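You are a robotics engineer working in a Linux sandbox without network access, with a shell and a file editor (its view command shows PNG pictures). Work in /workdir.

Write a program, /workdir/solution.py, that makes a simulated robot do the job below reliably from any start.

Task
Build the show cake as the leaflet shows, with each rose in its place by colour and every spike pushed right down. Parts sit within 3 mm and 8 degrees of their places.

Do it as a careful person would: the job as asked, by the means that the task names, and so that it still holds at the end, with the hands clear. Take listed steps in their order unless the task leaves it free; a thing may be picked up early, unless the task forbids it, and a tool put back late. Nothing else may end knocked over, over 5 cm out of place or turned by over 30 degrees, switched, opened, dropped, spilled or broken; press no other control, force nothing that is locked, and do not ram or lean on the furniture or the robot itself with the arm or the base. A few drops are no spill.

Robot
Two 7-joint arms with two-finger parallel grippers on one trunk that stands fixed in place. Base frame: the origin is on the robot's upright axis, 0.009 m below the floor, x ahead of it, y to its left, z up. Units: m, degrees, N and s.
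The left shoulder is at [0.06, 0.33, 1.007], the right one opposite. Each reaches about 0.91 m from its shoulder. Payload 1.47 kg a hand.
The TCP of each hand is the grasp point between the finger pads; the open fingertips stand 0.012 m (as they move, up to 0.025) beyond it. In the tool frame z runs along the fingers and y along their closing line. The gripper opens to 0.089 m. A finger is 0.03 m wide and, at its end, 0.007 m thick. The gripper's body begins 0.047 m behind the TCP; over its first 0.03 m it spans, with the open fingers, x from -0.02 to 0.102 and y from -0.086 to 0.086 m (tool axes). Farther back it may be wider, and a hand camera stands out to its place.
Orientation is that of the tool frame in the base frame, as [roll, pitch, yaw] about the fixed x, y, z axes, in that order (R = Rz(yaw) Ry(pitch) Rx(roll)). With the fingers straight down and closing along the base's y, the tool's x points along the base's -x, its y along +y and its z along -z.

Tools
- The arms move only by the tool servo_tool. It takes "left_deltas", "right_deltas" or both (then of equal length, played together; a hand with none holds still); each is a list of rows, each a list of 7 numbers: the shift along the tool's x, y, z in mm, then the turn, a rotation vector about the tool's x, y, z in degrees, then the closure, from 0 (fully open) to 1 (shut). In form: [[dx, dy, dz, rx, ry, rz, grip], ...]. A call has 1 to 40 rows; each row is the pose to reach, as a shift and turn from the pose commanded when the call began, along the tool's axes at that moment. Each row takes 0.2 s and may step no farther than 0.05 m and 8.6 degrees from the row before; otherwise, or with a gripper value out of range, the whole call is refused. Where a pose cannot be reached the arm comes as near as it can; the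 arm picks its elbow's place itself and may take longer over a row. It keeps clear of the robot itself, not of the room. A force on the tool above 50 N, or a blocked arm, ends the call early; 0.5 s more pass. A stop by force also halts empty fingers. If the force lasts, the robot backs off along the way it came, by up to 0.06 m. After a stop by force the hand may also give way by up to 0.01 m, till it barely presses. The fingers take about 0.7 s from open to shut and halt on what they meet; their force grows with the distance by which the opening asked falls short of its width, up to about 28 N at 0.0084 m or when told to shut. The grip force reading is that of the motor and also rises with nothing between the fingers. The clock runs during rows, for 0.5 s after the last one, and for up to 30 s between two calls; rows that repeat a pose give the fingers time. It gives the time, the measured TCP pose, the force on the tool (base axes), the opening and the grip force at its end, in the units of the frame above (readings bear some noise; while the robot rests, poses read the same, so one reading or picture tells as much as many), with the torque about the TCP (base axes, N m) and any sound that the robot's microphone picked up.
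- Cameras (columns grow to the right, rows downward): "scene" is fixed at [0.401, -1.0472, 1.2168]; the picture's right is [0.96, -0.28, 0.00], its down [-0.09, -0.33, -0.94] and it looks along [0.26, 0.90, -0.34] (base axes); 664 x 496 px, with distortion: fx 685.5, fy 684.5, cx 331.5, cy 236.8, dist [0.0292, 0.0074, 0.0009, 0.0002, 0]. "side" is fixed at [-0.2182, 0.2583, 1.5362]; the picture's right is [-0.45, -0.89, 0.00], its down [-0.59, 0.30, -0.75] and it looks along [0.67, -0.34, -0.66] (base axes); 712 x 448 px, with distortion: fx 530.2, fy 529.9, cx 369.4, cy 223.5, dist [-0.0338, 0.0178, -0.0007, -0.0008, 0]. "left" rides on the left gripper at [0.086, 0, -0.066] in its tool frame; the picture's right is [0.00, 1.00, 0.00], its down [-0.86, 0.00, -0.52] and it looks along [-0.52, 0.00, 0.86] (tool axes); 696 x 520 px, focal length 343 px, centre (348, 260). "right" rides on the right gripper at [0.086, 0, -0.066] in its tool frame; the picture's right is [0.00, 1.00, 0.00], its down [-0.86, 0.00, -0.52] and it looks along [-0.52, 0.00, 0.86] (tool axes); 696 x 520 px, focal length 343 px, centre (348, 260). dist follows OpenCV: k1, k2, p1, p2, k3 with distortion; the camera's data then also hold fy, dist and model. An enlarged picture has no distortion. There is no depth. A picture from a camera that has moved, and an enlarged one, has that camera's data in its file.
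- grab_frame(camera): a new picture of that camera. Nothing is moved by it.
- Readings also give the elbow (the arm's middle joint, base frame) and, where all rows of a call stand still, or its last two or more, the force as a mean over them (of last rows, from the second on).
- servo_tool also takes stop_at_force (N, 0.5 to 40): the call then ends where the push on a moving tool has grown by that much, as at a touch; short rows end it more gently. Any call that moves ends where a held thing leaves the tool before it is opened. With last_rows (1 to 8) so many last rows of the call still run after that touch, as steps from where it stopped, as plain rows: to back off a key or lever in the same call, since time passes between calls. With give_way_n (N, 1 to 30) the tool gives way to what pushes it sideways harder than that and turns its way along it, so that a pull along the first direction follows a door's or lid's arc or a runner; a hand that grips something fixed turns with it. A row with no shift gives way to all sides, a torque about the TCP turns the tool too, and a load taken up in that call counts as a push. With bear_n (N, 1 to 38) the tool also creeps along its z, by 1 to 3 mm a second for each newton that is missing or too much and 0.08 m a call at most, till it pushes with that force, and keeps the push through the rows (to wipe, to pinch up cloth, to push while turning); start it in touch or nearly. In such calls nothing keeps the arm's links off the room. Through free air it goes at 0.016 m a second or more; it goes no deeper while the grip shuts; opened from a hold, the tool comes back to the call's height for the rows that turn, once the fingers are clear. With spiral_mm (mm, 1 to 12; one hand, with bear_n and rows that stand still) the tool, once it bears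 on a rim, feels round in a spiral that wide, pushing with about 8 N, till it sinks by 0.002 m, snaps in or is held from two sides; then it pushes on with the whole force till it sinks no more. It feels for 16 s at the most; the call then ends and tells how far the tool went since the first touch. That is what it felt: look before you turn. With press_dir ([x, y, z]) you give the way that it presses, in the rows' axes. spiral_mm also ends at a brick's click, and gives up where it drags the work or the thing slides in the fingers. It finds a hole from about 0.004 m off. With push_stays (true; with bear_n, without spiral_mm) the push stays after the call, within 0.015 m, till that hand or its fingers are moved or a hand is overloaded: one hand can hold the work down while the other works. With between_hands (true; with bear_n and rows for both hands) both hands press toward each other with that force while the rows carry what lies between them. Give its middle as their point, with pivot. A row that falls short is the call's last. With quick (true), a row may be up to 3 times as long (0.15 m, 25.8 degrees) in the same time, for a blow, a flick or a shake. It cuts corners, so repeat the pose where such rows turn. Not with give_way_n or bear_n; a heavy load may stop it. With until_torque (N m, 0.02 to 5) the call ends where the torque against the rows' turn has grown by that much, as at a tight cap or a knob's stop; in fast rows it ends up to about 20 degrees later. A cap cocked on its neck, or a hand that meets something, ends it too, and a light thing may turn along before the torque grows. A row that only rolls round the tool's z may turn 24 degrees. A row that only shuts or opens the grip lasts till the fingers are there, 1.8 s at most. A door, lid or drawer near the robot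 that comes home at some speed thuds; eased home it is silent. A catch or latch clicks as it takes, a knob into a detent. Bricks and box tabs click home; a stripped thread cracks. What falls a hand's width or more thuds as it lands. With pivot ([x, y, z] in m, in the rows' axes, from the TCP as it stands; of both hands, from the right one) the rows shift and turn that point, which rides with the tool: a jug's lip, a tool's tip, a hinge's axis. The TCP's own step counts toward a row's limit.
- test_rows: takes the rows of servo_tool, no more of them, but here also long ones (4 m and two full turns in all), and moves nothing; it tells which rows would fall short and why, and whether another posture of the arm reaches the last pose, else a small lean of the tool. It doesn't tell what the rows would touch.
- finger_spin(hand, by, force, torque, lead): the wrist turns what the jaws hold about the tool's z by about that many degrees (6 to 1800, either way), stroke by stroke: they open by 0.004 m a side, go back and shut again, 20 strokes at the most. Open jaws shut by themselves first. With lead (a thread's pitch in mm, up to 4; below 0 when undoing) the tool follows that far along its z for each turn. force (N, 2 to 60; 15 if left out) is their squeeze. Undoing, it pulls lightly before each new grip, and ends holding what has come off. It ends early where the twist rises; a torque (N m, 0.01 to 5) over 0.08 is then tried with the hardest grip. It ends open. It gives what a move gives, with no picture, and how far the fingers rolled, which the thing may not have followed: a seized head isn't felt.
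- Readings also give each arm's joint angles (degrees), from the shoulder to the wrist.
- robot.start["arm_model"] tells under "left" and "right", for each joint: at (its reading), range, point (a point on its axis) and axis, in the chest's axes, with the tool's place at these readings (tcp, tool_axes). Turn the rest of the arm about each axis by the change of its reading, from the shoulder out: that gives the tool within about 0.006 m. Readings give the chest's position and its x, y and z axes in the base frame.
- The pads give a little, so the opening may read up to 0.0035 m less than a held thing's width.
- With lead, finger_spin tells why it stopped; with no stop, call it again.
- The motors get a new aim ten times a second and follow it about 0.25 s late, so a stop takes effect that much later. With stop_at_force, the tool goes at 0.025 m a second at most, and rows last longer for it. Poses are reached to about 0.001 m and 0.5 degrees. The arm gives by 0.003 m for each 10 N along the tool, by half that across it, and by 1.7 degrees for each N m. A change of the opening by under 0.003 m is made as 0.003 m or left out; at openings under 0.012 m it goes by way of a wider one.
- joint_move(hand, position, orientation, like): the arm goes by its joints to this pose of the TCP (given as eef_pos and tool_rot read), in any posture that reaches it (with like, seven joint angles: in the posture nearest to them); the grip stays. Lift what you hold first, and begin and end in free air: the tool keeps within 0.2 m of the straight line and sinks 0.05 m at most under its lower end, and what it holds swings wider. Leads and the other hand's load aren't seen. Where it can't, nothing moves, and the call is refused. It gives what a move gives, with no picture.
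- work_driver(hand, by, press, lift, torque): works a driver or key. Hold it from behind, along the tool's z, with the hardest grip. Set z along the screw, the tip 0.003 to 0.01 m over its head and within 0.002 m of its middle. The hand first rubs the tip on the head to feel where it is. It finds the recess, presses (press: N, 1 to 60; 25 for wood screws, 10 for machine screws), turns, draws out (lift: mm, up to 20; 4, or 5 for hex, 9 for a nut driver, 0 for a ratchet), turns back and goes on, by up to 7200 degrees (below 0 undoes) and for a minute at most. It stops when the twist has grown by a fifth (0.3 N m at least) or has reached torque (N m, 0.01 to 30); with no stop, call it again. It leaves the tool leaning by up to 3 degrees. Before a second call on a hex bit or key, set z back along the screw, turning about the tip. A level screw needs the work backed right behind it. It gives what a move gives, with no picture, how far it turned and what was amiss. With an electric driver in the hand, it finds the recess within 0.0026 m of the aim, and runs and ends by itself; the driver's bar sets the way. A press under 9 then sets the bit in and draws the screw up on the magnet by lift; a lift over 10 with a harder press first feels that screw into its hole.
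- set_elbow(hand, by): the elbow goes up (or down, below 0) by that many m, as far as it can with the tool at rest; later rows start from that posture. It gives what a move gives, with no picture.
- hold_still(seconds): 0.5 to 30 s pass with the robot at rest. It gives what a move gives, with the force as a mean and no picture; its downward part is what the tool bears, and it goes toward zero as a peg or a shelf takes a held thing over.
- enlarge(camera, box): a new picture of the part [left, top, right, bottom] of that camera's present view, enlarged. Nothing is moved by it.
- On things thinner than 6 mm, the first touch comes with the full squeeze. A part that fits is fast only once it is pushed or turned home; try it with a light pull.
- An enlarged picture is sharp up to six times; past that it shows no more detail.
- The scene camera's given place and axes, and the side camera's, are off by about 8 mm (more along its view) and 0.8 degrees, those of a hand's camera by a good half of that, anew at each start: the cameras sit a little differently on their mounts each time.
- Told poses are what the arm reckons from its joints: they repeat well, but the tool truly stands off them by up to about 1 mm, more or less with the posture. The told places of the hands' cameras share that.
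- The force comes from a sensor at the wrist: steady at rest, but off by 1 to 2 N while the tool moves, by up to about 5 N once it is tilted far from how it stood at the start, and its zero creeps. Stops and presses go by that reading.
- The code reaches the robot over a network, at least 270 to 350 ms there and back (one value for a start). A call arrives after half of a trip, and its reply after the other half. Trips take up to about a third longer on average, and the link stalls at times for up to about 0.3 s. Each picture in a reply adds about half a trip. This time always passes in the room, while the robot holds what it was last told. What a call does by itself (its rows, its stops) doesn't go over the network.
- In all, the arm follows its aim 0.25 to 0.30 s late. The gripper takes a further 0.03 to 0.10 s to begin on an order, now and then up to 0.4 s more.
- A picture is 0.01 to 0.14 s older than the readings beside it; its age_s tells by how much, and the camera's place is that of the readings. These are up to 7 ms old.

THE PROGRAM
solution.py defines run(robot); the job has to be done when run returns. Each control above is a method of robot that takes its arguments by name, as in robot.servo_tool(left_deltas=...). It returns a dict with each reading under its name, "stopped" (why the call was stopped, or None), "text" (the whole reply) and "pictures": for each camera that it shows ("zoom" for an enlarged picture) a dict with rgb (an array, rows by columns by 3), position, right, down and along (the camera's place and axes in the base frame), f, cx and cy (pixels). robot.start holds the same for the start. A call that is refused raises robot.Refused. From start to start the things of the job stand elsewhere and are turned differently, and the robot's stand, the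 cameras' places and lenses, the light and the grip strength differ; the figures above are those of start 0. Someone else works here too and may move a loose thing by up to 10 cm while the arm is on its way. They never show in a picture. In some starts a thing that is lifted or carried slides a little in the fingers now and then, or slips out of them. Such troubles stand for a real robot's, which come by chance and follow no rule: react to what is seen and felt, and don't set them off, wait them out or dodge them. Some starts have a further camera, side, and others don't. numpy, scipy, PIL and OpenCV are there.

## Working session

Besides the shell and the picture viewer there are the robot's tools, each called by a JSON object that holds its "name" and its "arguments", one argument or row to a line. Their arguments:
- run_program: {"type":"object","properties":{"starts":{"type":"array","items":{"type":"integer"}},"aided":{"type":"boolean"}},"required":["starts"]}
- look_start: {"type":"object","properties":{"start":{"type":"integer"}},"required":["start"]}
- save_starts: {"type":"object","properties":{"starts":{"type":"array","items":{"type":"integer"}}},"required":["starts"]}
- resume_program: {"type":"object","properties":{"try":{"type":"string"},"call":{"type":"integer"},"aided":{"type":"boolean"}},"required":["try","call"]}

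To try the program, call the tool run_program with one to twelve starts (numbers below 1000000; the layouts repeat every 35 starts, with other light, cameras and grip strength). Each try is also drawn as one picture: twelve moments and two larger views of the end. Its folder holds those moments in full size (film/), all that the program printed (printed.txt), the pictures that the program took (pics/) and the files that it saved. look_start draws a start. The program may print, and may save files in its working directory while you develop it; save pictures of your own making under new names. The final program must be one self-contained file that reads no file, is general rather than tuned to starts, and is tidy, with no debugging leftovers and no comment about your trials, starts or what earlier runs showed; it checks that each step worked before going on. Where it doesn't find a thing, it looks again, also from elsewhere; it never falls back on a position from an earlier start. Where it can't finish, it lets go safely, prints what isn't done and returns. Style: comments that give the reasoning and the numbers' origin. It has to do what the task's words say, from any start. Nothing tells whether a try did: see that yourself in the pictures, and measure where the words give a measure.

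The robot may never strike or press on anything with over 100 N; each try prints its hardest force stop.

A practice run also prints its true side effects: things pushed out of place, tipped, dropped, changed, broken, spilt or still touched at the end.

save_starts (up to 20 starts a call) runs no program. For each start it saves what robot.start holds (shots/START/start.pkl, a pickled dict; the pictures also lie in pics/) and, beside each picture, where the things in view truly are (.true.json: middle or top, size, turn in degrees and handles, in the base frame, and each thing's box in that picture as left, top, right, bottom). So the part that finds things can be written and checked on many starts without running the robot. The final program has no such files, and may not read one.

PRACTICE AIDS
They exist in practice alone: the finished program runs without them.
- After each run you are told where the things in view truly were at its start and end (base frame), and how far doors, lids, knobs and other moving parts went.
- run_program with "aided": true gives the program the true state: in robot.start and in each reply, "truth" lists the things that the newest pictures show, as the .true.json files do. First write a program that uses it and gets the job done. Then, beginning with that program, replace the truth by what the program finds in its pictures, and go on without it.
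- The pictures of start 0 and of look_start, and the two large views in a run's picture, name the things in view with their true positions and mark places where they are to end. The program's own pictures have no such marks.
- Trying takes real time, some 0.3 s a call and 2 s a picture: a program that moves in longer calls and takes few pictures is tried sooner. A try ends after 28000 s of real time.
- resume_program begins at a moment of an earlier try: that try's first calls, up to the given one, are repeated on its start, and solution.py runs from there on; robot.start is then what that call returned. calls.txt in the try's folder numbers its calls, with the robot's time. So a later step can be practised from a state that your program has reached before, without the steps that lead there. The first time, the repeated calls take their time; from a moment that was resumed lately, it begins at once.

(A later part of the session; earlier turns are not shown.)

{"name": "run_program", "arguments": {
  "starts": [0,4]
}}

```text
start 0: the program ran to its end; ended at 678 s after 353 calls; force stops 0; side effects: sc pillar0 is still touched; picture: runs/009_start0/film.png
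truly, at the start (base frame, m): large cake tier middle [0.553, 0.007, 0.783], turned -75.0 degrees; cake pillar middle [0.596, 0.357, 0.794], turned -48.0 degrees; cake pillar middle [0.63, 0.319, 0.794], turned -48.0 degrees; cake pillar middle [0.664, 0.281, 0.794], turned -48.0 degrees; cake pillar middle [0.697, 0.244, 0.794], turned -48.0 degrees; pink rose middle [0.588, -0.33, 0.773], turned -73.0 degrees; red rose middle [0.476, -0.255, 0.759], turned 54.0 degrees; yellow rose middle [0.561, -0.404, 0.759], turned 25.0 degrees; red rose middle [0.697, -0.424, 0.759], turned -135.0 degrees; pink rose middle [0.633, -0.284, 0.773], turned -153.0 degrees; small cake tier middle [0.414, 0.264, 0.785], turned -137.0 degrees; cake candle middle [0.674, -0.224, 0.796], turned -73.0 degrees; cake candle middle [0.689, -0.273, 0.796], turned -73.0 degrees; cake candle middle [0.704, -0.321, 0.796], turned -73.0 degrees; cake candle middle [0.718, -0.369, 0.796], turned -73.0 degrees; heart topper middle [0.563, 0.395, 0.789], turned -48.0 degrees
truly, at the end (base frame, m): large cake tier middle [0.554, 0.007, 0.783], turned -75.0 degrees; cake pillar middle [0.443, 0.549, 1.109], turned -50.0 degrees; cake pillar middle [0.587, 0.064, 0.849], turned -93.0 degrees; cake pillar middle [0.612, -0.027, 0.849], turned -103.0 degrees; cake pillar middle [0.52, -0.051, 0.849], turned -103.0 degrees; pink rose middle [0.527, -0.093, 0.827], turned -68.0 degrees; red rose middle [0.482, -0.066, 0.827], turned 89.0 degrees; yellow rose middle [0.454, -0.02, 0.827], turned 111.0 degrees; red rose middle [0.454, 0.033, 0.827], turned -101.0 degrees; pink rose middle [0.482, 0.08, 0.827], turned -78.0 degrees; small cake tier middle [0.414, 0.264, 0.785], turned -137.0 degrees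; cake candle middle [0.674, -0.224, 0.796], turned -73.0 degrees; cake candle middle [0.689, -0.273, 0.796], turned -73.0 degrees; cake candle middle [0.704, -0.321, 0.796], turned -73.0 degrees; cake candle middle [0.718, -0.369, 0.796], turned -73.0 degrees; heart topper middle [0.563, 0.394, 0.789], turned -48.0 degrees
Setback: the part for rose 3 (yellow rose) is nowhere to be seen.
Setback: the right arm finds no clear way.
Setback: the left arm finds no clear way.
Setback: the left arm finds no clear way.
Setback: the left arm finds no clear way.
Setback: the left arm finds no clear way.
Setback: the left arm finds no clear way.
Setback: the left arm finds no clear way.
Setback: the left arm finds no clear way.
Setback: the left arm finds no clear way.
Setback: the left arm finds no clear way.
Setback: the left arm finds no clear way.
Setback: the left arm finds no clear way.
Not done: pillar 3, the small tier, the heart, candle 1, candle 2, candle 3, candle 4

start 4: the program ran to its end; ended at 817 s after 406 calls; force stops 0; side effects: sc pillar3 is still touched; picture: runs/009_start4/film.png
truly, at the start (base frame, m): large cake tier middle [0.532, 0.005, 0.779], turned 11.0 degrees; cake pillar middle [0.696, 0.383, 0.791], turned -74.0 degrees; cake pillar middle [0.71, 0.335, 0.791], turned -74.0 degrees; cake pillar middle [0.724, 0.287, 0.791], turned -74.0 degrees; cake pillar middle [0.738, 0.239, 0.791], turned -74.0 degrees; pink rose middle [0.435, -0.34, 0.756], turned -59.0 degrees; red rose middle [0.429, -0.268, 0.756], turned 114.0 degrees; yellow rose middle [0.528, -0.466, 0.756], turned -120.0 degrees; red rose middle [0.601, -0.523, 0.75], turned -155.0 degrees; pink rose middle [0.563, -0.265, 0.769], turned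 -166.0 degrees; small cake tier middle [0.5, 0.331, 0.782], turned -9.0 degrees; cake candle middle [0.615, -0.216, 0.792], turned -86.0 degrees; cake candle middle [0.619, -0.266, 0.792], turned -86.0 degrees; cake candle middle [0.623, -0.315, 0.792], turned -86.0 degrees; cake candle middle [0.627, -0.365, 0.792], turned -86.0 degrees; heart topper middle [0.682, 0.431, 0.786], turned -74.0 degrees
truly, at the end (base frame, m): large cake tier middle [0.532, 0.005, 0.779], turned 12.0 degrees; cake pillar middle [0.587, -0.031, 0.845], turned -92.0 degrees; cake pillar middle [0.568, 0.06, 0.845], turned -123.0 degrees; cake pillar middle [0.724, 0.287, 0.791], turned -74.0 degrees; cake pillar middle [0.443, 0.55, 1.108], turned -71.0 degrees; pink rose middle [0.628, -0.027, 0.823], turned -57.0 degrees; red rose middle [0.599, -0.072, 0.823], turned 134.0 degrees; yellow rose middle [0.552, -0.095, 0.823], turned -34.0 degrees; red rose middle [0.499, -0.092, 0.823], turned 177.0 degrees; pink rose middle [0.456, -0.062, 0.823], turned -164.0 degrees; small cake tier middle [0.5, 0.331, 0.782], turned -9.0 degrees; cake candle middle [0.615, -0.216, 0.792], turned -86.0 degrees; cake candle middle [0.619, -0.266, 0.792], turned -86.0 degrees; cake candle middle [0.623, -0.315, 0.792], turned -86.0 degrees; cake candle middle [0.627, -0.365, 0.792], turned -86.0 degrees; heart topper middle [0.682, 0.431, 0.786], turned -74.0 degrees
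Setback: the yellow rose is not where it was seen.
Setback: the fingers met something over the red rose.
Setback: the pillar is not where it was seen.
Setback: the right arm finds no clear way.
Setback: the left arm finds no clear way.
Setback: the left arm finds no clear way.
Setback: the left arm finds no clear way.
Setback: the left arm finds no clear way.
Setback: the left arm finds no clear way.
Setback: the left arm finds no clear way.
Setback: the left arm finds no clear way.
Setback: the left arm finds no clear way.
Setback: the left arm finds no clear way.
Setback: the left arm finds no clear way.
Setback: the left arm finds no clear way.
Not done: pillar 2, pillar 3, the small tier, the heart, candle 1, candle 2, candle 3, candle 4
```

```bash
cd /workdir && ls && cat build.sh && wc -l src/*.py exp/dbg.py && cat src/a_head.py src/b_kin.py
```

```text
build.sh
dev.py
exp
mont.py
old
pics
rep.py
runs
shots
solution.py
src
start0
t.py
t1.py
t2.py
truth.py
v
cat src/[a-z]_*.py exp/dbg.py > solution.py; python3 -c "import ast;ast.parse(open('solution.py').read())"; git add -A >/dev/null; git -c user.name=me -c user.email=a@b commit -qm "${1:-build}"; date
  106 src/a_head.py
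   84 src/b_kin.py
  244 src/c_solid.py
  269 src/d_view.py
  215 src/e_arm.py
  138 src/f_holes.py
  194 src/g_table.py
  121 src/h_plan.py
  370 src/i_job.py
   43 exp/dbg.py
 1784 total
"""Build the show cake of the leaflet."""
import collections
import functools
import itertools

import cv2
import numpy as np
from scipy.optimize import least_squares
from scipy.spatial import ConvexHull
from scipy.spatial.transform import Rotation

MM = 0.001
UP = np.array([0.0, 0.0, 1.0])


class Setback(Exception):
    """A step did not work; the caller may try again or give up safely."""


class Surprise(Setback):
    """Something is not where it was thought to be: the table needs a new look."""


# ---------------------------------------------------------------- geometry

def unit(v):
    v = np.asarray(v, float)
    return v / np.maximum(norm(v), 1e-12)[..., None]


def norm(v):
    return np.sqrt(np.einsum('...i,...i', v, v))


def frame(p=(0, 0, 0), axes=np.eye(3)):
    """A pose as a 4 x 4 matrix, or a stack of them."""
    pose = np.zeros(np.broadcast_shapes(np.shape(p)[:-1], np.shape(axes)[:-2]) + (4, 4))
    pose[..., :3, :3], pose[..., :3, 3], pose[..., 3, 3] = axes, p, 1
    return pose


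def inverse(pose):
    return frame(-pose[:3, :3].T @ pose[:3, 3], pose[:3, :3].T)


def apply(pose, points):
    return np.asarray(points, float) @ pose[:3, :3].T + pose[:3, 3]


def turn(axis, degrees):
    return twist(np.radians(degrees)[..., None] * np.eye(6)[3 + 'xyz'.index(axis)])


def twist(x):
    """The pose for six numbers: a shift and a rotation vector in radians."""
    return frame(x[..., :3], Rotation.from_rotvec(x[..., 3:]).as_matrix())


def shifted(pose, by):
    return frame(pose[..., :3, 3] + by, pose[..., :3, :3])


def heading(v):
    v = np.asarray(v)
    return np.degrees(np.arctan2(v[..., 1], v[..., 0]))


def direction(azimuth, tilt=90.0):
    """The unit vector that leans from upright by tilt, toward azimuth."""
    a, t = np.radians(azimuth), np.radians(tilt)
    return np.array([np.cos(a) * np.sin(t), np.sin(a) * np.sin(t), np.cos(t)])


def wrap(degrees, period=360.0):
    return (degrees + period / 2) % period - period / 2


def angle(a, b):
    return np.degrees(np.arccos(np.clip(np.sum(unit(a) * unit(b), -1), -1, 1)))


def along(p, axis):
    """The pose at p whose z is axis, reached from upright by the least turn."""
    hinge = np.cross(UP, axis)
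    hinge = unit(hinge) if norm(hinge) > 1e-9 else np.array([1.0, 0, 0])
    return twist(np.r_[p, hinge * np.radians(angle(UP, axis))])


def ring(radius, azimuths, z=0.0):
    a = np.radians(np.asarray(azimuths, float))
    return np.c_[radius * np.cos(a), radius * np.sin(a), np.full(len(a), z)]


def grid(*axes):
    return np.stack(np.meshgrid(*axes, indexing='ij'), -1).reshape(-1, len(axes))


def level(x):
    """The upright pose for x, y, z and a yaw."""
    return frame(x[:3]) @ turn('z', x[3])


def unlevel(pose):
    return np.r_[pose[:3, 3], heading(pose[:3, 0])]


# -------------------------------------------------------------- kinematics

class Chain:
    """One arm's joints, from the model in robot.start.

    The controller follows rows by local steps and can end with a flipped wrist,
    so postures are chosen here and handed to joint_move.
    """

    def __init__(self, start, side):
        model = start['arm_model'][side]
        chest = frame(start['chest position'], np.array(start['chest axes']).T)
        self.at = np.radians(model['at'])
        self.low, self.high = np.radians(model['range']).T
        self.points = apply(chest, model['point'])
        self.axes = unit(np.array(model['axis']) @ chest[:3, :3].T)
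        tool_axes = Rotation.from_matrix(np.array(model['tool_axes']).T).as_matrix()
        self.tool = chest @ frame(model['tcp'], tool_axes)
        self.shoulder = self.points[0]
        self.mirror = np.sign(self.axes[0, 2])  # the odd joints of one arm count the other way
        self.cross = np.array([np.cross(np.eye(3), a) for a in self.axes])

    def forward(self, q):
        """Tool poses, joint places and joint axes for n postures."""
        q = np.atleast_2d(q)
        rot, shift = np.tile(np.eye(3), (len(q), 1, 1)), np.zeros((len(q), 3))
        points, axes = [], []
        for d, point, axis, k in zip((q - self.at).T, self.points, self.axes, self.cross):
            points.append(rot @ point + shift)
            axes.append(rot @ axis)
            d = d[:, None, None]
            rot = rot @ (np.eye(3) + np.sin(d) * k + (1 - np.cos(d)) * (k @ k))
            shift = points[-1] - rot @ point
        moved = np.tile(np.eye(4), (len(q), 1, 1))
        moved[:, :3, :3], moved[:, :3, 3] = rot, shift
        return moved @ self.tool, np.stack(points, 1), np.stack(axes, 1)

    def natural(self, poses):
        """Elbow-up first guesses: the arm in the upright plane through the wrist."""
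        out = heading(poses[:, :3, 3] - 0.1 * poses[:, :3, 2] - self.shoulder)
        x, z = poses[:, :3, 0], poses[:, :3, 2]
        level_x = x + (z - UP) * (x[:, 2] / np.maximum(1 - z[:, 2], 1e-6))[:, None]
        q = np.tile(np.radians([0.0, 5, 0, 100, 0, 70, 0]), (len(poses), 1))
        q[:, 0] = self.mirror * np.radians(out)
        q[:, 6] = self.mirror * np.radians(wrap(out - heading(level_x)))
        return q

    def solve(self, poses, seed=None):
        """Postures for n tool poses by damped least squares, and which of them arrive."""
        poses = np.asarray(poses).reshape(-1, 4, 4)
        q = self.natural(poses) if seed is None else np.broadcast_to(seed, (len(poses), 7))
        # Stay off the joints' ends, and off the straight elbow at 23 degrees.
        low, high = self.low + np.radians(8), self.high - np.radians(8)
        low[3] = np.radians(42)
        rounds = 40 if seed is None else 16
        for i in range(rounds + 1):
            q = np.clip(q, low, high)
            now, points, axes = self.forward(q)
            rot = poses[:, :3, :3] @ now[:, :3, :3].transpose(0, 2, 1)
            error = np.c_[poses[:, :3, 3] - now[:, :3, 3],
                          0.3 * Rotation.from_matrix(rot).as_rotvec()]
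            if i == rounds:
                return q, norm(error) < 0.7 * MM
            jac = np.concatenate([np.cross(axes, now[:, None, :3, 3] - points), 0.3 * axes], 2)
            # The spare joint is used to keep the upper arm and the forearm untwisted.
            wish = -q * [0, 0, 0.3, 0, 0.1, 0, 0] * (seed is None and i < rounds - 12)
            free = np.ones_like(q)
            for _ in range(2):  # the second pass leaves out joints that push on an end
                j = jac * free[:, :, None]
                jt = j.transpose(0, 2, 1)
                rest = error[:, :, None] - jt @ wish[:, :, None]
                step = wish * free + (j @ np.linalg.solve(jt @ j + 1e-4 * np.eye(6), rest))[:, :, 0]
                free = 1.0 * ~((q <= low) & (step < 0) | (q >= high) & (step > 0))
            q = q + step / np.maximum(1, np.abs(step).max(1, keepdims=True) / 0.35)

    def strain(self, q):
        """How awkward postures are: 0 at ease, about 1 near an end or stretched."""
        d = np.degrees(np.atleast_2d(q))
        room = np.minimum(d - np.degrees(self.low), np.degrees(self.high) - d)
        return (np.sum(np.clip((25 - room) / 20, 0, None) ** 2, 1) * 0.5
                + np.clip((62 - d[:, 3]) / 20, 0, None) ** 2
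                + (d[:, 2] / 90) ** 2 + (d[:, 4] / 150) ** 2)
```

```bash
cd /workdir && cat src/c_solid.py
```

```text
# ------------------------------------------------------------------ solids
# An obstacle is anything that, called with points, gives their distances from it.

def rod(a, b, radius):
    def distance(p):
        t = np.clip((p - a) @ (b - a) / max((b - a) @ (b - a), 1e-12), 0, 1)
        return norm(p - a - t[..., None] * (b - a)) - radius
    return distance


def floor_at(height):
    return lambda p: p[..., 2] - height


def clearance(obstacles, centres, radii):
    """The least gap between the obstacles and each of n sets of balls."""
    return np.min([(obstacle(centres) - radii).min(-1) for obstacle in obstacles], 0)


def placed(poses, balls):
    """Balls (x, y, z, radius) carried to each of n poses, as clearance takes them."""
    poses = np.asarray(poses).reshape(-1, 4, 4)
    return balls[:, :3] @ poses[:, :3, :3].transpose(0, 2, 1) + poses[:, None, :3, 3], balls[:, 3]


class Piece:
    """A convex lump of one colour, given in mm. The true outline strays from it by rough."""

    def __init__(self, colour, corners, rough=0.0):
        hull = ConvexHull(np.asarray(corners) * MM)
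        planes = np.unique(hull.equations.round(7), axis=0)
        self.colour, self.rough, self.corners = colour, rough * MM, hull.points[hull.vertices]
        self.normals, self.offsets = planes[:, :3], planes[:, 3]
        self.half = np.ptp(self.corners, axis=0) / 2
        self.middle = self.corners.min(0) + self.half
        self.radius = norm(self.corners - self.middle).max()

    def distance(self, points):
        return (points @ self.normals.T + self.offsets).max(-1)

    def exits(self, points, rays, margin):
        """How far on from each point its line leaves the piece; -inf where it misses it."""
        slopes = rays @ self.normals.T + 1e-12
        t = (margin - points @ self.normals.T - self.offsets) / slopes
        enter, leave = np.where(slopes < 0, t, -9).max(1), np.where(slopes > 0, t, 9).min(1)
        return np.where(enter < leave, leave, -np.inf)


class Lathe(Piece):
    """A round piece, from (radius, height) pairs."""

    def __init__(self, colour, profile, rough=0.0, at=(0, 0, 0)):
        azimuths = np.arange(0, 360, 20 if max(profile)[0] < 20 else 7.5)
        super().__init__(colour, np.concatenate([ring(r, azimuths, z) for r, z in profile]) + at, rough)

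    def distance(self, points):
        p = points - self.middle
        out, up = norm(p[:, :2]) - self.half[0], np.abs(p[:, 2]) - self.half[2]
        return np.where((out > 0) & (up > 0), np.hypot(out, up), np.maximum(out, up))


class Shape:
    """Pieces that make one rigid body."""

    def __init__(self, pieces):
        self.pieces = pieces
        self.corners = np.concatenate([piece.corners for piece in pieces])
        self.middle = (self.corners.min(0) + self.corners.max(0)) / 2
        self.radius = norm(self.corners - self.middle).max()
        self.bounds = np.array([(*piece.middle, piece.radius) for piece in pieces])


class Thing:
    """A shape at a pose, enlarged by a factor. It serves as an obstacle too."""

    def __init__(self, shape, pose, size=1.0):
        self.shape, self.pose, self.size = shape, pose, size

    def at(self, points):
        return apply(self.pose, self.size * np.asarray(points))

    def local(self, points):
        return (points - self.pose[:3, 3]) @ self.pose[:3, :3] / self.size

    def posed(self, pose):
        return Thing(self.shape, pose, self.size)

    @property
    def middle(self):
        return self.at(self.shape.middle)

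    @property
    def tilt(self):
        return angle(self.pose[:3, 2], UP)

    @property
    def foot(self):
        return self.at(self.shape.corners)[:, 2].min()

    def overlaps(self, other):
        return other(self.at(self.shape.core.middle * UP)[None])[0] < 2.5 * MM

    def balls(self):
        """Its corners and its axis as small balls, for when it is carried."""
        corners = self.shape.corners
        points = np.r_[corners[::3], np.linspace(0, corners[:, 2].max(), 9)[:, None] * UP]
        return np.c_[self.at(points), np.full(len(points), 2 * MM)]

    def __call__(self, points):
        distances = norm(points - self.middle) - self.size * self.shape.radius
        near = distances < 0.1
        if near.any():
            local = self.local(points[near])
            distances[near] = self.size * np.min([p.distance(local) for p in self.shape.pieces], 0)
        return distances

    def crossed(self, points, eye, margin=0.0):
        """For each piece on some lines of sight: which, and how far from their points they leave it."""
        local, eye, bounds = self.local(points), self.local(eye), self.shape.bounds
        rays, to_middles = unit(eye - local), bounds[:, :3] - eye
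        near = norm(to_middles) ** 2 - (rays @ to_middles.T) ** 2 < (bounds[:, 3] + margin) ** 2
        for i in np.flatnonzero(near.any(0)):
            lines, piece = np.flatnonzero(near[:, i]), self.shape.pieces[i]
            yield piece, lines, piece.exits(local[lines], rays[lines], margin)


# ----------------------------------------------------------------- gripper

FULL_OPENING = 0.089
PAD_HALF_WIDTH = 0.015
PALM = -0.047


def fingertip(opening):
    """How far the tips stand beyond the TCP: they swing on links of 55 mm."""
    return np.sqrt(0.055 ** 2 - (0.0355 - (FULL_OPENING - opening) / 2) ** 2) - 0.030


def finger_balls(opening):
    """Both fingers as balls: a plate 7 mm thick, backed by a rib up to 13 mm, then the links."""
    tip, y = fingertip(opening) / MM, opening / 2 / MM
    balls = [(x, y + 3.5, tip - 3.5, 3.5) for x in np.linspace(-11.5, 11.5, 6)]
    balls += [(x, y + 3.5, tip - z, 3.5) for x in (-11.5, 11.5) for z in range(8, 39, 5)]
    balls += [(x, y + 6.5, tip - z, 6.5) for x in (-3.5, 3.5) for z in (13, 19, 26, 33, 40)]
    balls += [(x, y + 9, tip - 48, 10) for x in (-5, 5)]
    balls += [(0, y + 9 + k * (30 - y) / 3, tip - 48 - 11 * k, 15) for k in (1, 2)]
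    balls += [(0, y + 28, tip - 66, 12), (0, 0.6 * y + 44, tip - 82, 16), (0, 0.3 * y + 44, tip - 100, 16)]
    balls = np.array(balls) * MM
    return np.r_[balls, balls * [1, -1, 1, 1]]


# Housing, plug, camera with its stalk and flange, as the cameras show them (mm, tool axes).
BODY_BALLS = MM * np.array(
    [(x, y, -61, 15) for x in (-12, 12) for y in (-38, -19, 0, 19, 38)]
    + [(0, y, -82, 33) for y in (-26, 0, 26)] + [(0, y, -112, 40) for y in (-18, 18)]
    + [(-46, 0, z, 22) for z in (-95, -120)] + [(90, 0, -73, 26)]
    + [(x, 0, z, 13) for x, z in ((74, -87), (61, -97), (48, -107))]
    + [(0, 0, -z, 55) for z in (150, 185, 220, 255)])


def hand_balls(opening):
    return np.r_[finger_balls(opening), BODY_BALLS]


@functools.lru_cache(None)
def hand_shape(opening_mm):
    """The hand as blocks, to tell what it hides."""
    tip, y = fingertip(opening_mm * MM) / MM, opening_mm / 2
    blocks = [grid((-half, half), (side * y, side * (y + thick)), (tip - top, tip - end))
              for side in (-1, 1) for half, thick, end, top in
              ((15, 7, 0, 40), (9, 13, 8, 40), (13, 20, 38, 60), (15, 45, 55, 85))]
    blocks += [grid((-25, 25), (-52, 52), (-70, -47)), grid((-40, 40), (-56, 56), (-260, -70))]
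    return Shape([Piece(None, corners) for corners in blocks])


# ------------------------------------------------------------------- parts
# All sizes were measured in the hand cameras' pictures. One factor, found anew at
# each start, enlarges them all. A part's origin is the tip of its spike or its foot.

class Kind(Shape):
    """A sort of thing on the table."""

    def __init__(self, name, pieces, core, blur, spot, period=0, rests=(), spike=0, grips=()):
        super().__init__(pieces)
        self.name = name
        self.core = pieces[core]  # the piece that is looked for first,
        self.blur = blur * MM  # in pictures blurred by this much,
        self.spot = spot * MM  # as a spot narrower than this
        self.period = period  # the turn after which it looks the same; 0 if it is round
        self.rests = rests  # the tilts at which it comes to rest; none if it only stands
        self.spike = spike * MM  # how deep it goes into its place
        self.grips = grips  # how to hold it: height and width (mm), and the turn of the jaws


def gold_rims(places, radius):
    return [Lathe('rim', [(radius, -0.1), (radius, 0.1)], at=place / MM) for place in places]


def rose(colour):
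    bloom = [(10.5, 21.5), (13, 27), (14.3, 33), (12, 38), (6, 40.5)]
    return Kind(f'{colour} rose', [
        Lathe('green', [(1, 0), (2.5, 3), (2.5, 20)]), Lathe('green', [(8, 19.8), (11, 21.5)], 1.5),
        Lathe('gold' if colour == 'yellow' else 'rosy', bloom, 1.5)],
        core=2, blur=4, spot=42, rests=(0, 61.5, 90, 138, 180), spike=20, grips=[(30, 29.5, 0)])


def heart_half(side):
    edge = [(0, 38), (2, 38), (19.3, 55), (22.7, 60), (24, 66), (23, 71), (19.5, 75), (16, 77.3),
            (11, 78), (5, 75.5), (0, 69)]
    return Piece('gold', [(side * x, y, z) for x, z in edge for y in (-2, 2)])


LARGE_TOP, SMALL_TOP, POST_TOP, PILLAR_CAP = 87 * MM, 67 * MM, 92 * MM, 87 * MM
ROSE_HOLES = ring(102 * MM, [-150, -120, -90, -60, -30], LARGE_TOP)
PILLAR_HOLES = ring(66 * MM, [45, 135, -135, -45], LARGE_TOP)
CANDLE_HOLES = ring(35 * MM, [0, 90, 180, -90], SMALL_TOP)
LARGE_RIMS = gold_rims(ROSE_HOLES, 4.1) + gold_rims(PILLAR_HOLES, 6.6)

PINK_ROSE, RED_ROSE, YELLOW_ROSE = rose('pink'), rose('red'), rose('yellow')
PILLAR = Kind('pillar', [Lathe('white', profile) for profile in (
    [(2, 0), (5, 6), (5, 26)], [(11, 26), (11, 29), (8, 33)], [(8, 33), (7.3, 79)],
    [(7.3, 79), (10, 83), (10, 87)], [(4, 87), (4, 91), (1.3, 96)])],
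    core=2, blur=4, spot=32, rests=(0, 90), spike=26, grips=[(85, 21.5, 0)])
CANDLE = Kind('candle', [
    Lathe('white', [(1.2, 0), (2.5, 3), (2.5, 15.5)]), Lathe('white', [(6, 15.5), (7, 24)]),
    Lathe('orange', [(4, 24), (4, 72.5), (1.5, 76)], 0.5), Lathe(None, [(0.6, 76), (0.6, 80)])],
    core=2, blur=3, spot=16, rests=(0, 93), spike=15.5, grips=[(62, 8.2, 0), (44, 8.2, 0)])
HEART = Kind('heart', [
    heart_half(-1), heart_half(1), Lathe('gold', [(1, 0), (2.5, 3), (2.5, 22)]),
    Lathe('gold', [(7, 22), (7, 31), (2, 38)])],
    core=0, blur=3, spot=55, period=180, rests=(0, 96), spike=22, grips=[(64, 4, 0), (26, 14, 90)])
SMALL_TIER = Kind('small tier', [
    Lathe('gold', [(9, 67), (9, 92)]), Lathe('white', [(76.5, 0), (76.5, 5)], 1.5),
    Lathe('icing', [(49, 5), (49, 64), (46, 66.8)], 1.5)] + gold_rims(CANDLE_HOLES, 4.1),
    core=2, blur=4, spot=120, period=90, rests=(0,), spike=9, grips=[(85, 18.2, 0)])
LARGE_TIER = Kind('large tier', [
    Lathe('icing', [(125, 8), (125, 83), (121, 86.8)], 2), Lathe('gold', [(142, 0), (142, 8)], 2),
    Lathe(None, [(131, 8), (131, 14)])] + LARGE_RIMS, core=0, blur=12, spot=330, period=360)
BLOCK = Kind('block', [Piece('dark', grid((-105, 105), (-85, 85), (0, 32)), 2)],
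             core=0, blur=10, spot=220, period=180)
RACK = Kind('rack', [Piece('dark', grid((-126, 126), (-28.5, 28.5), (0, 32)), 2)],
            core=0, blur=8, spot=90, period=180)
```

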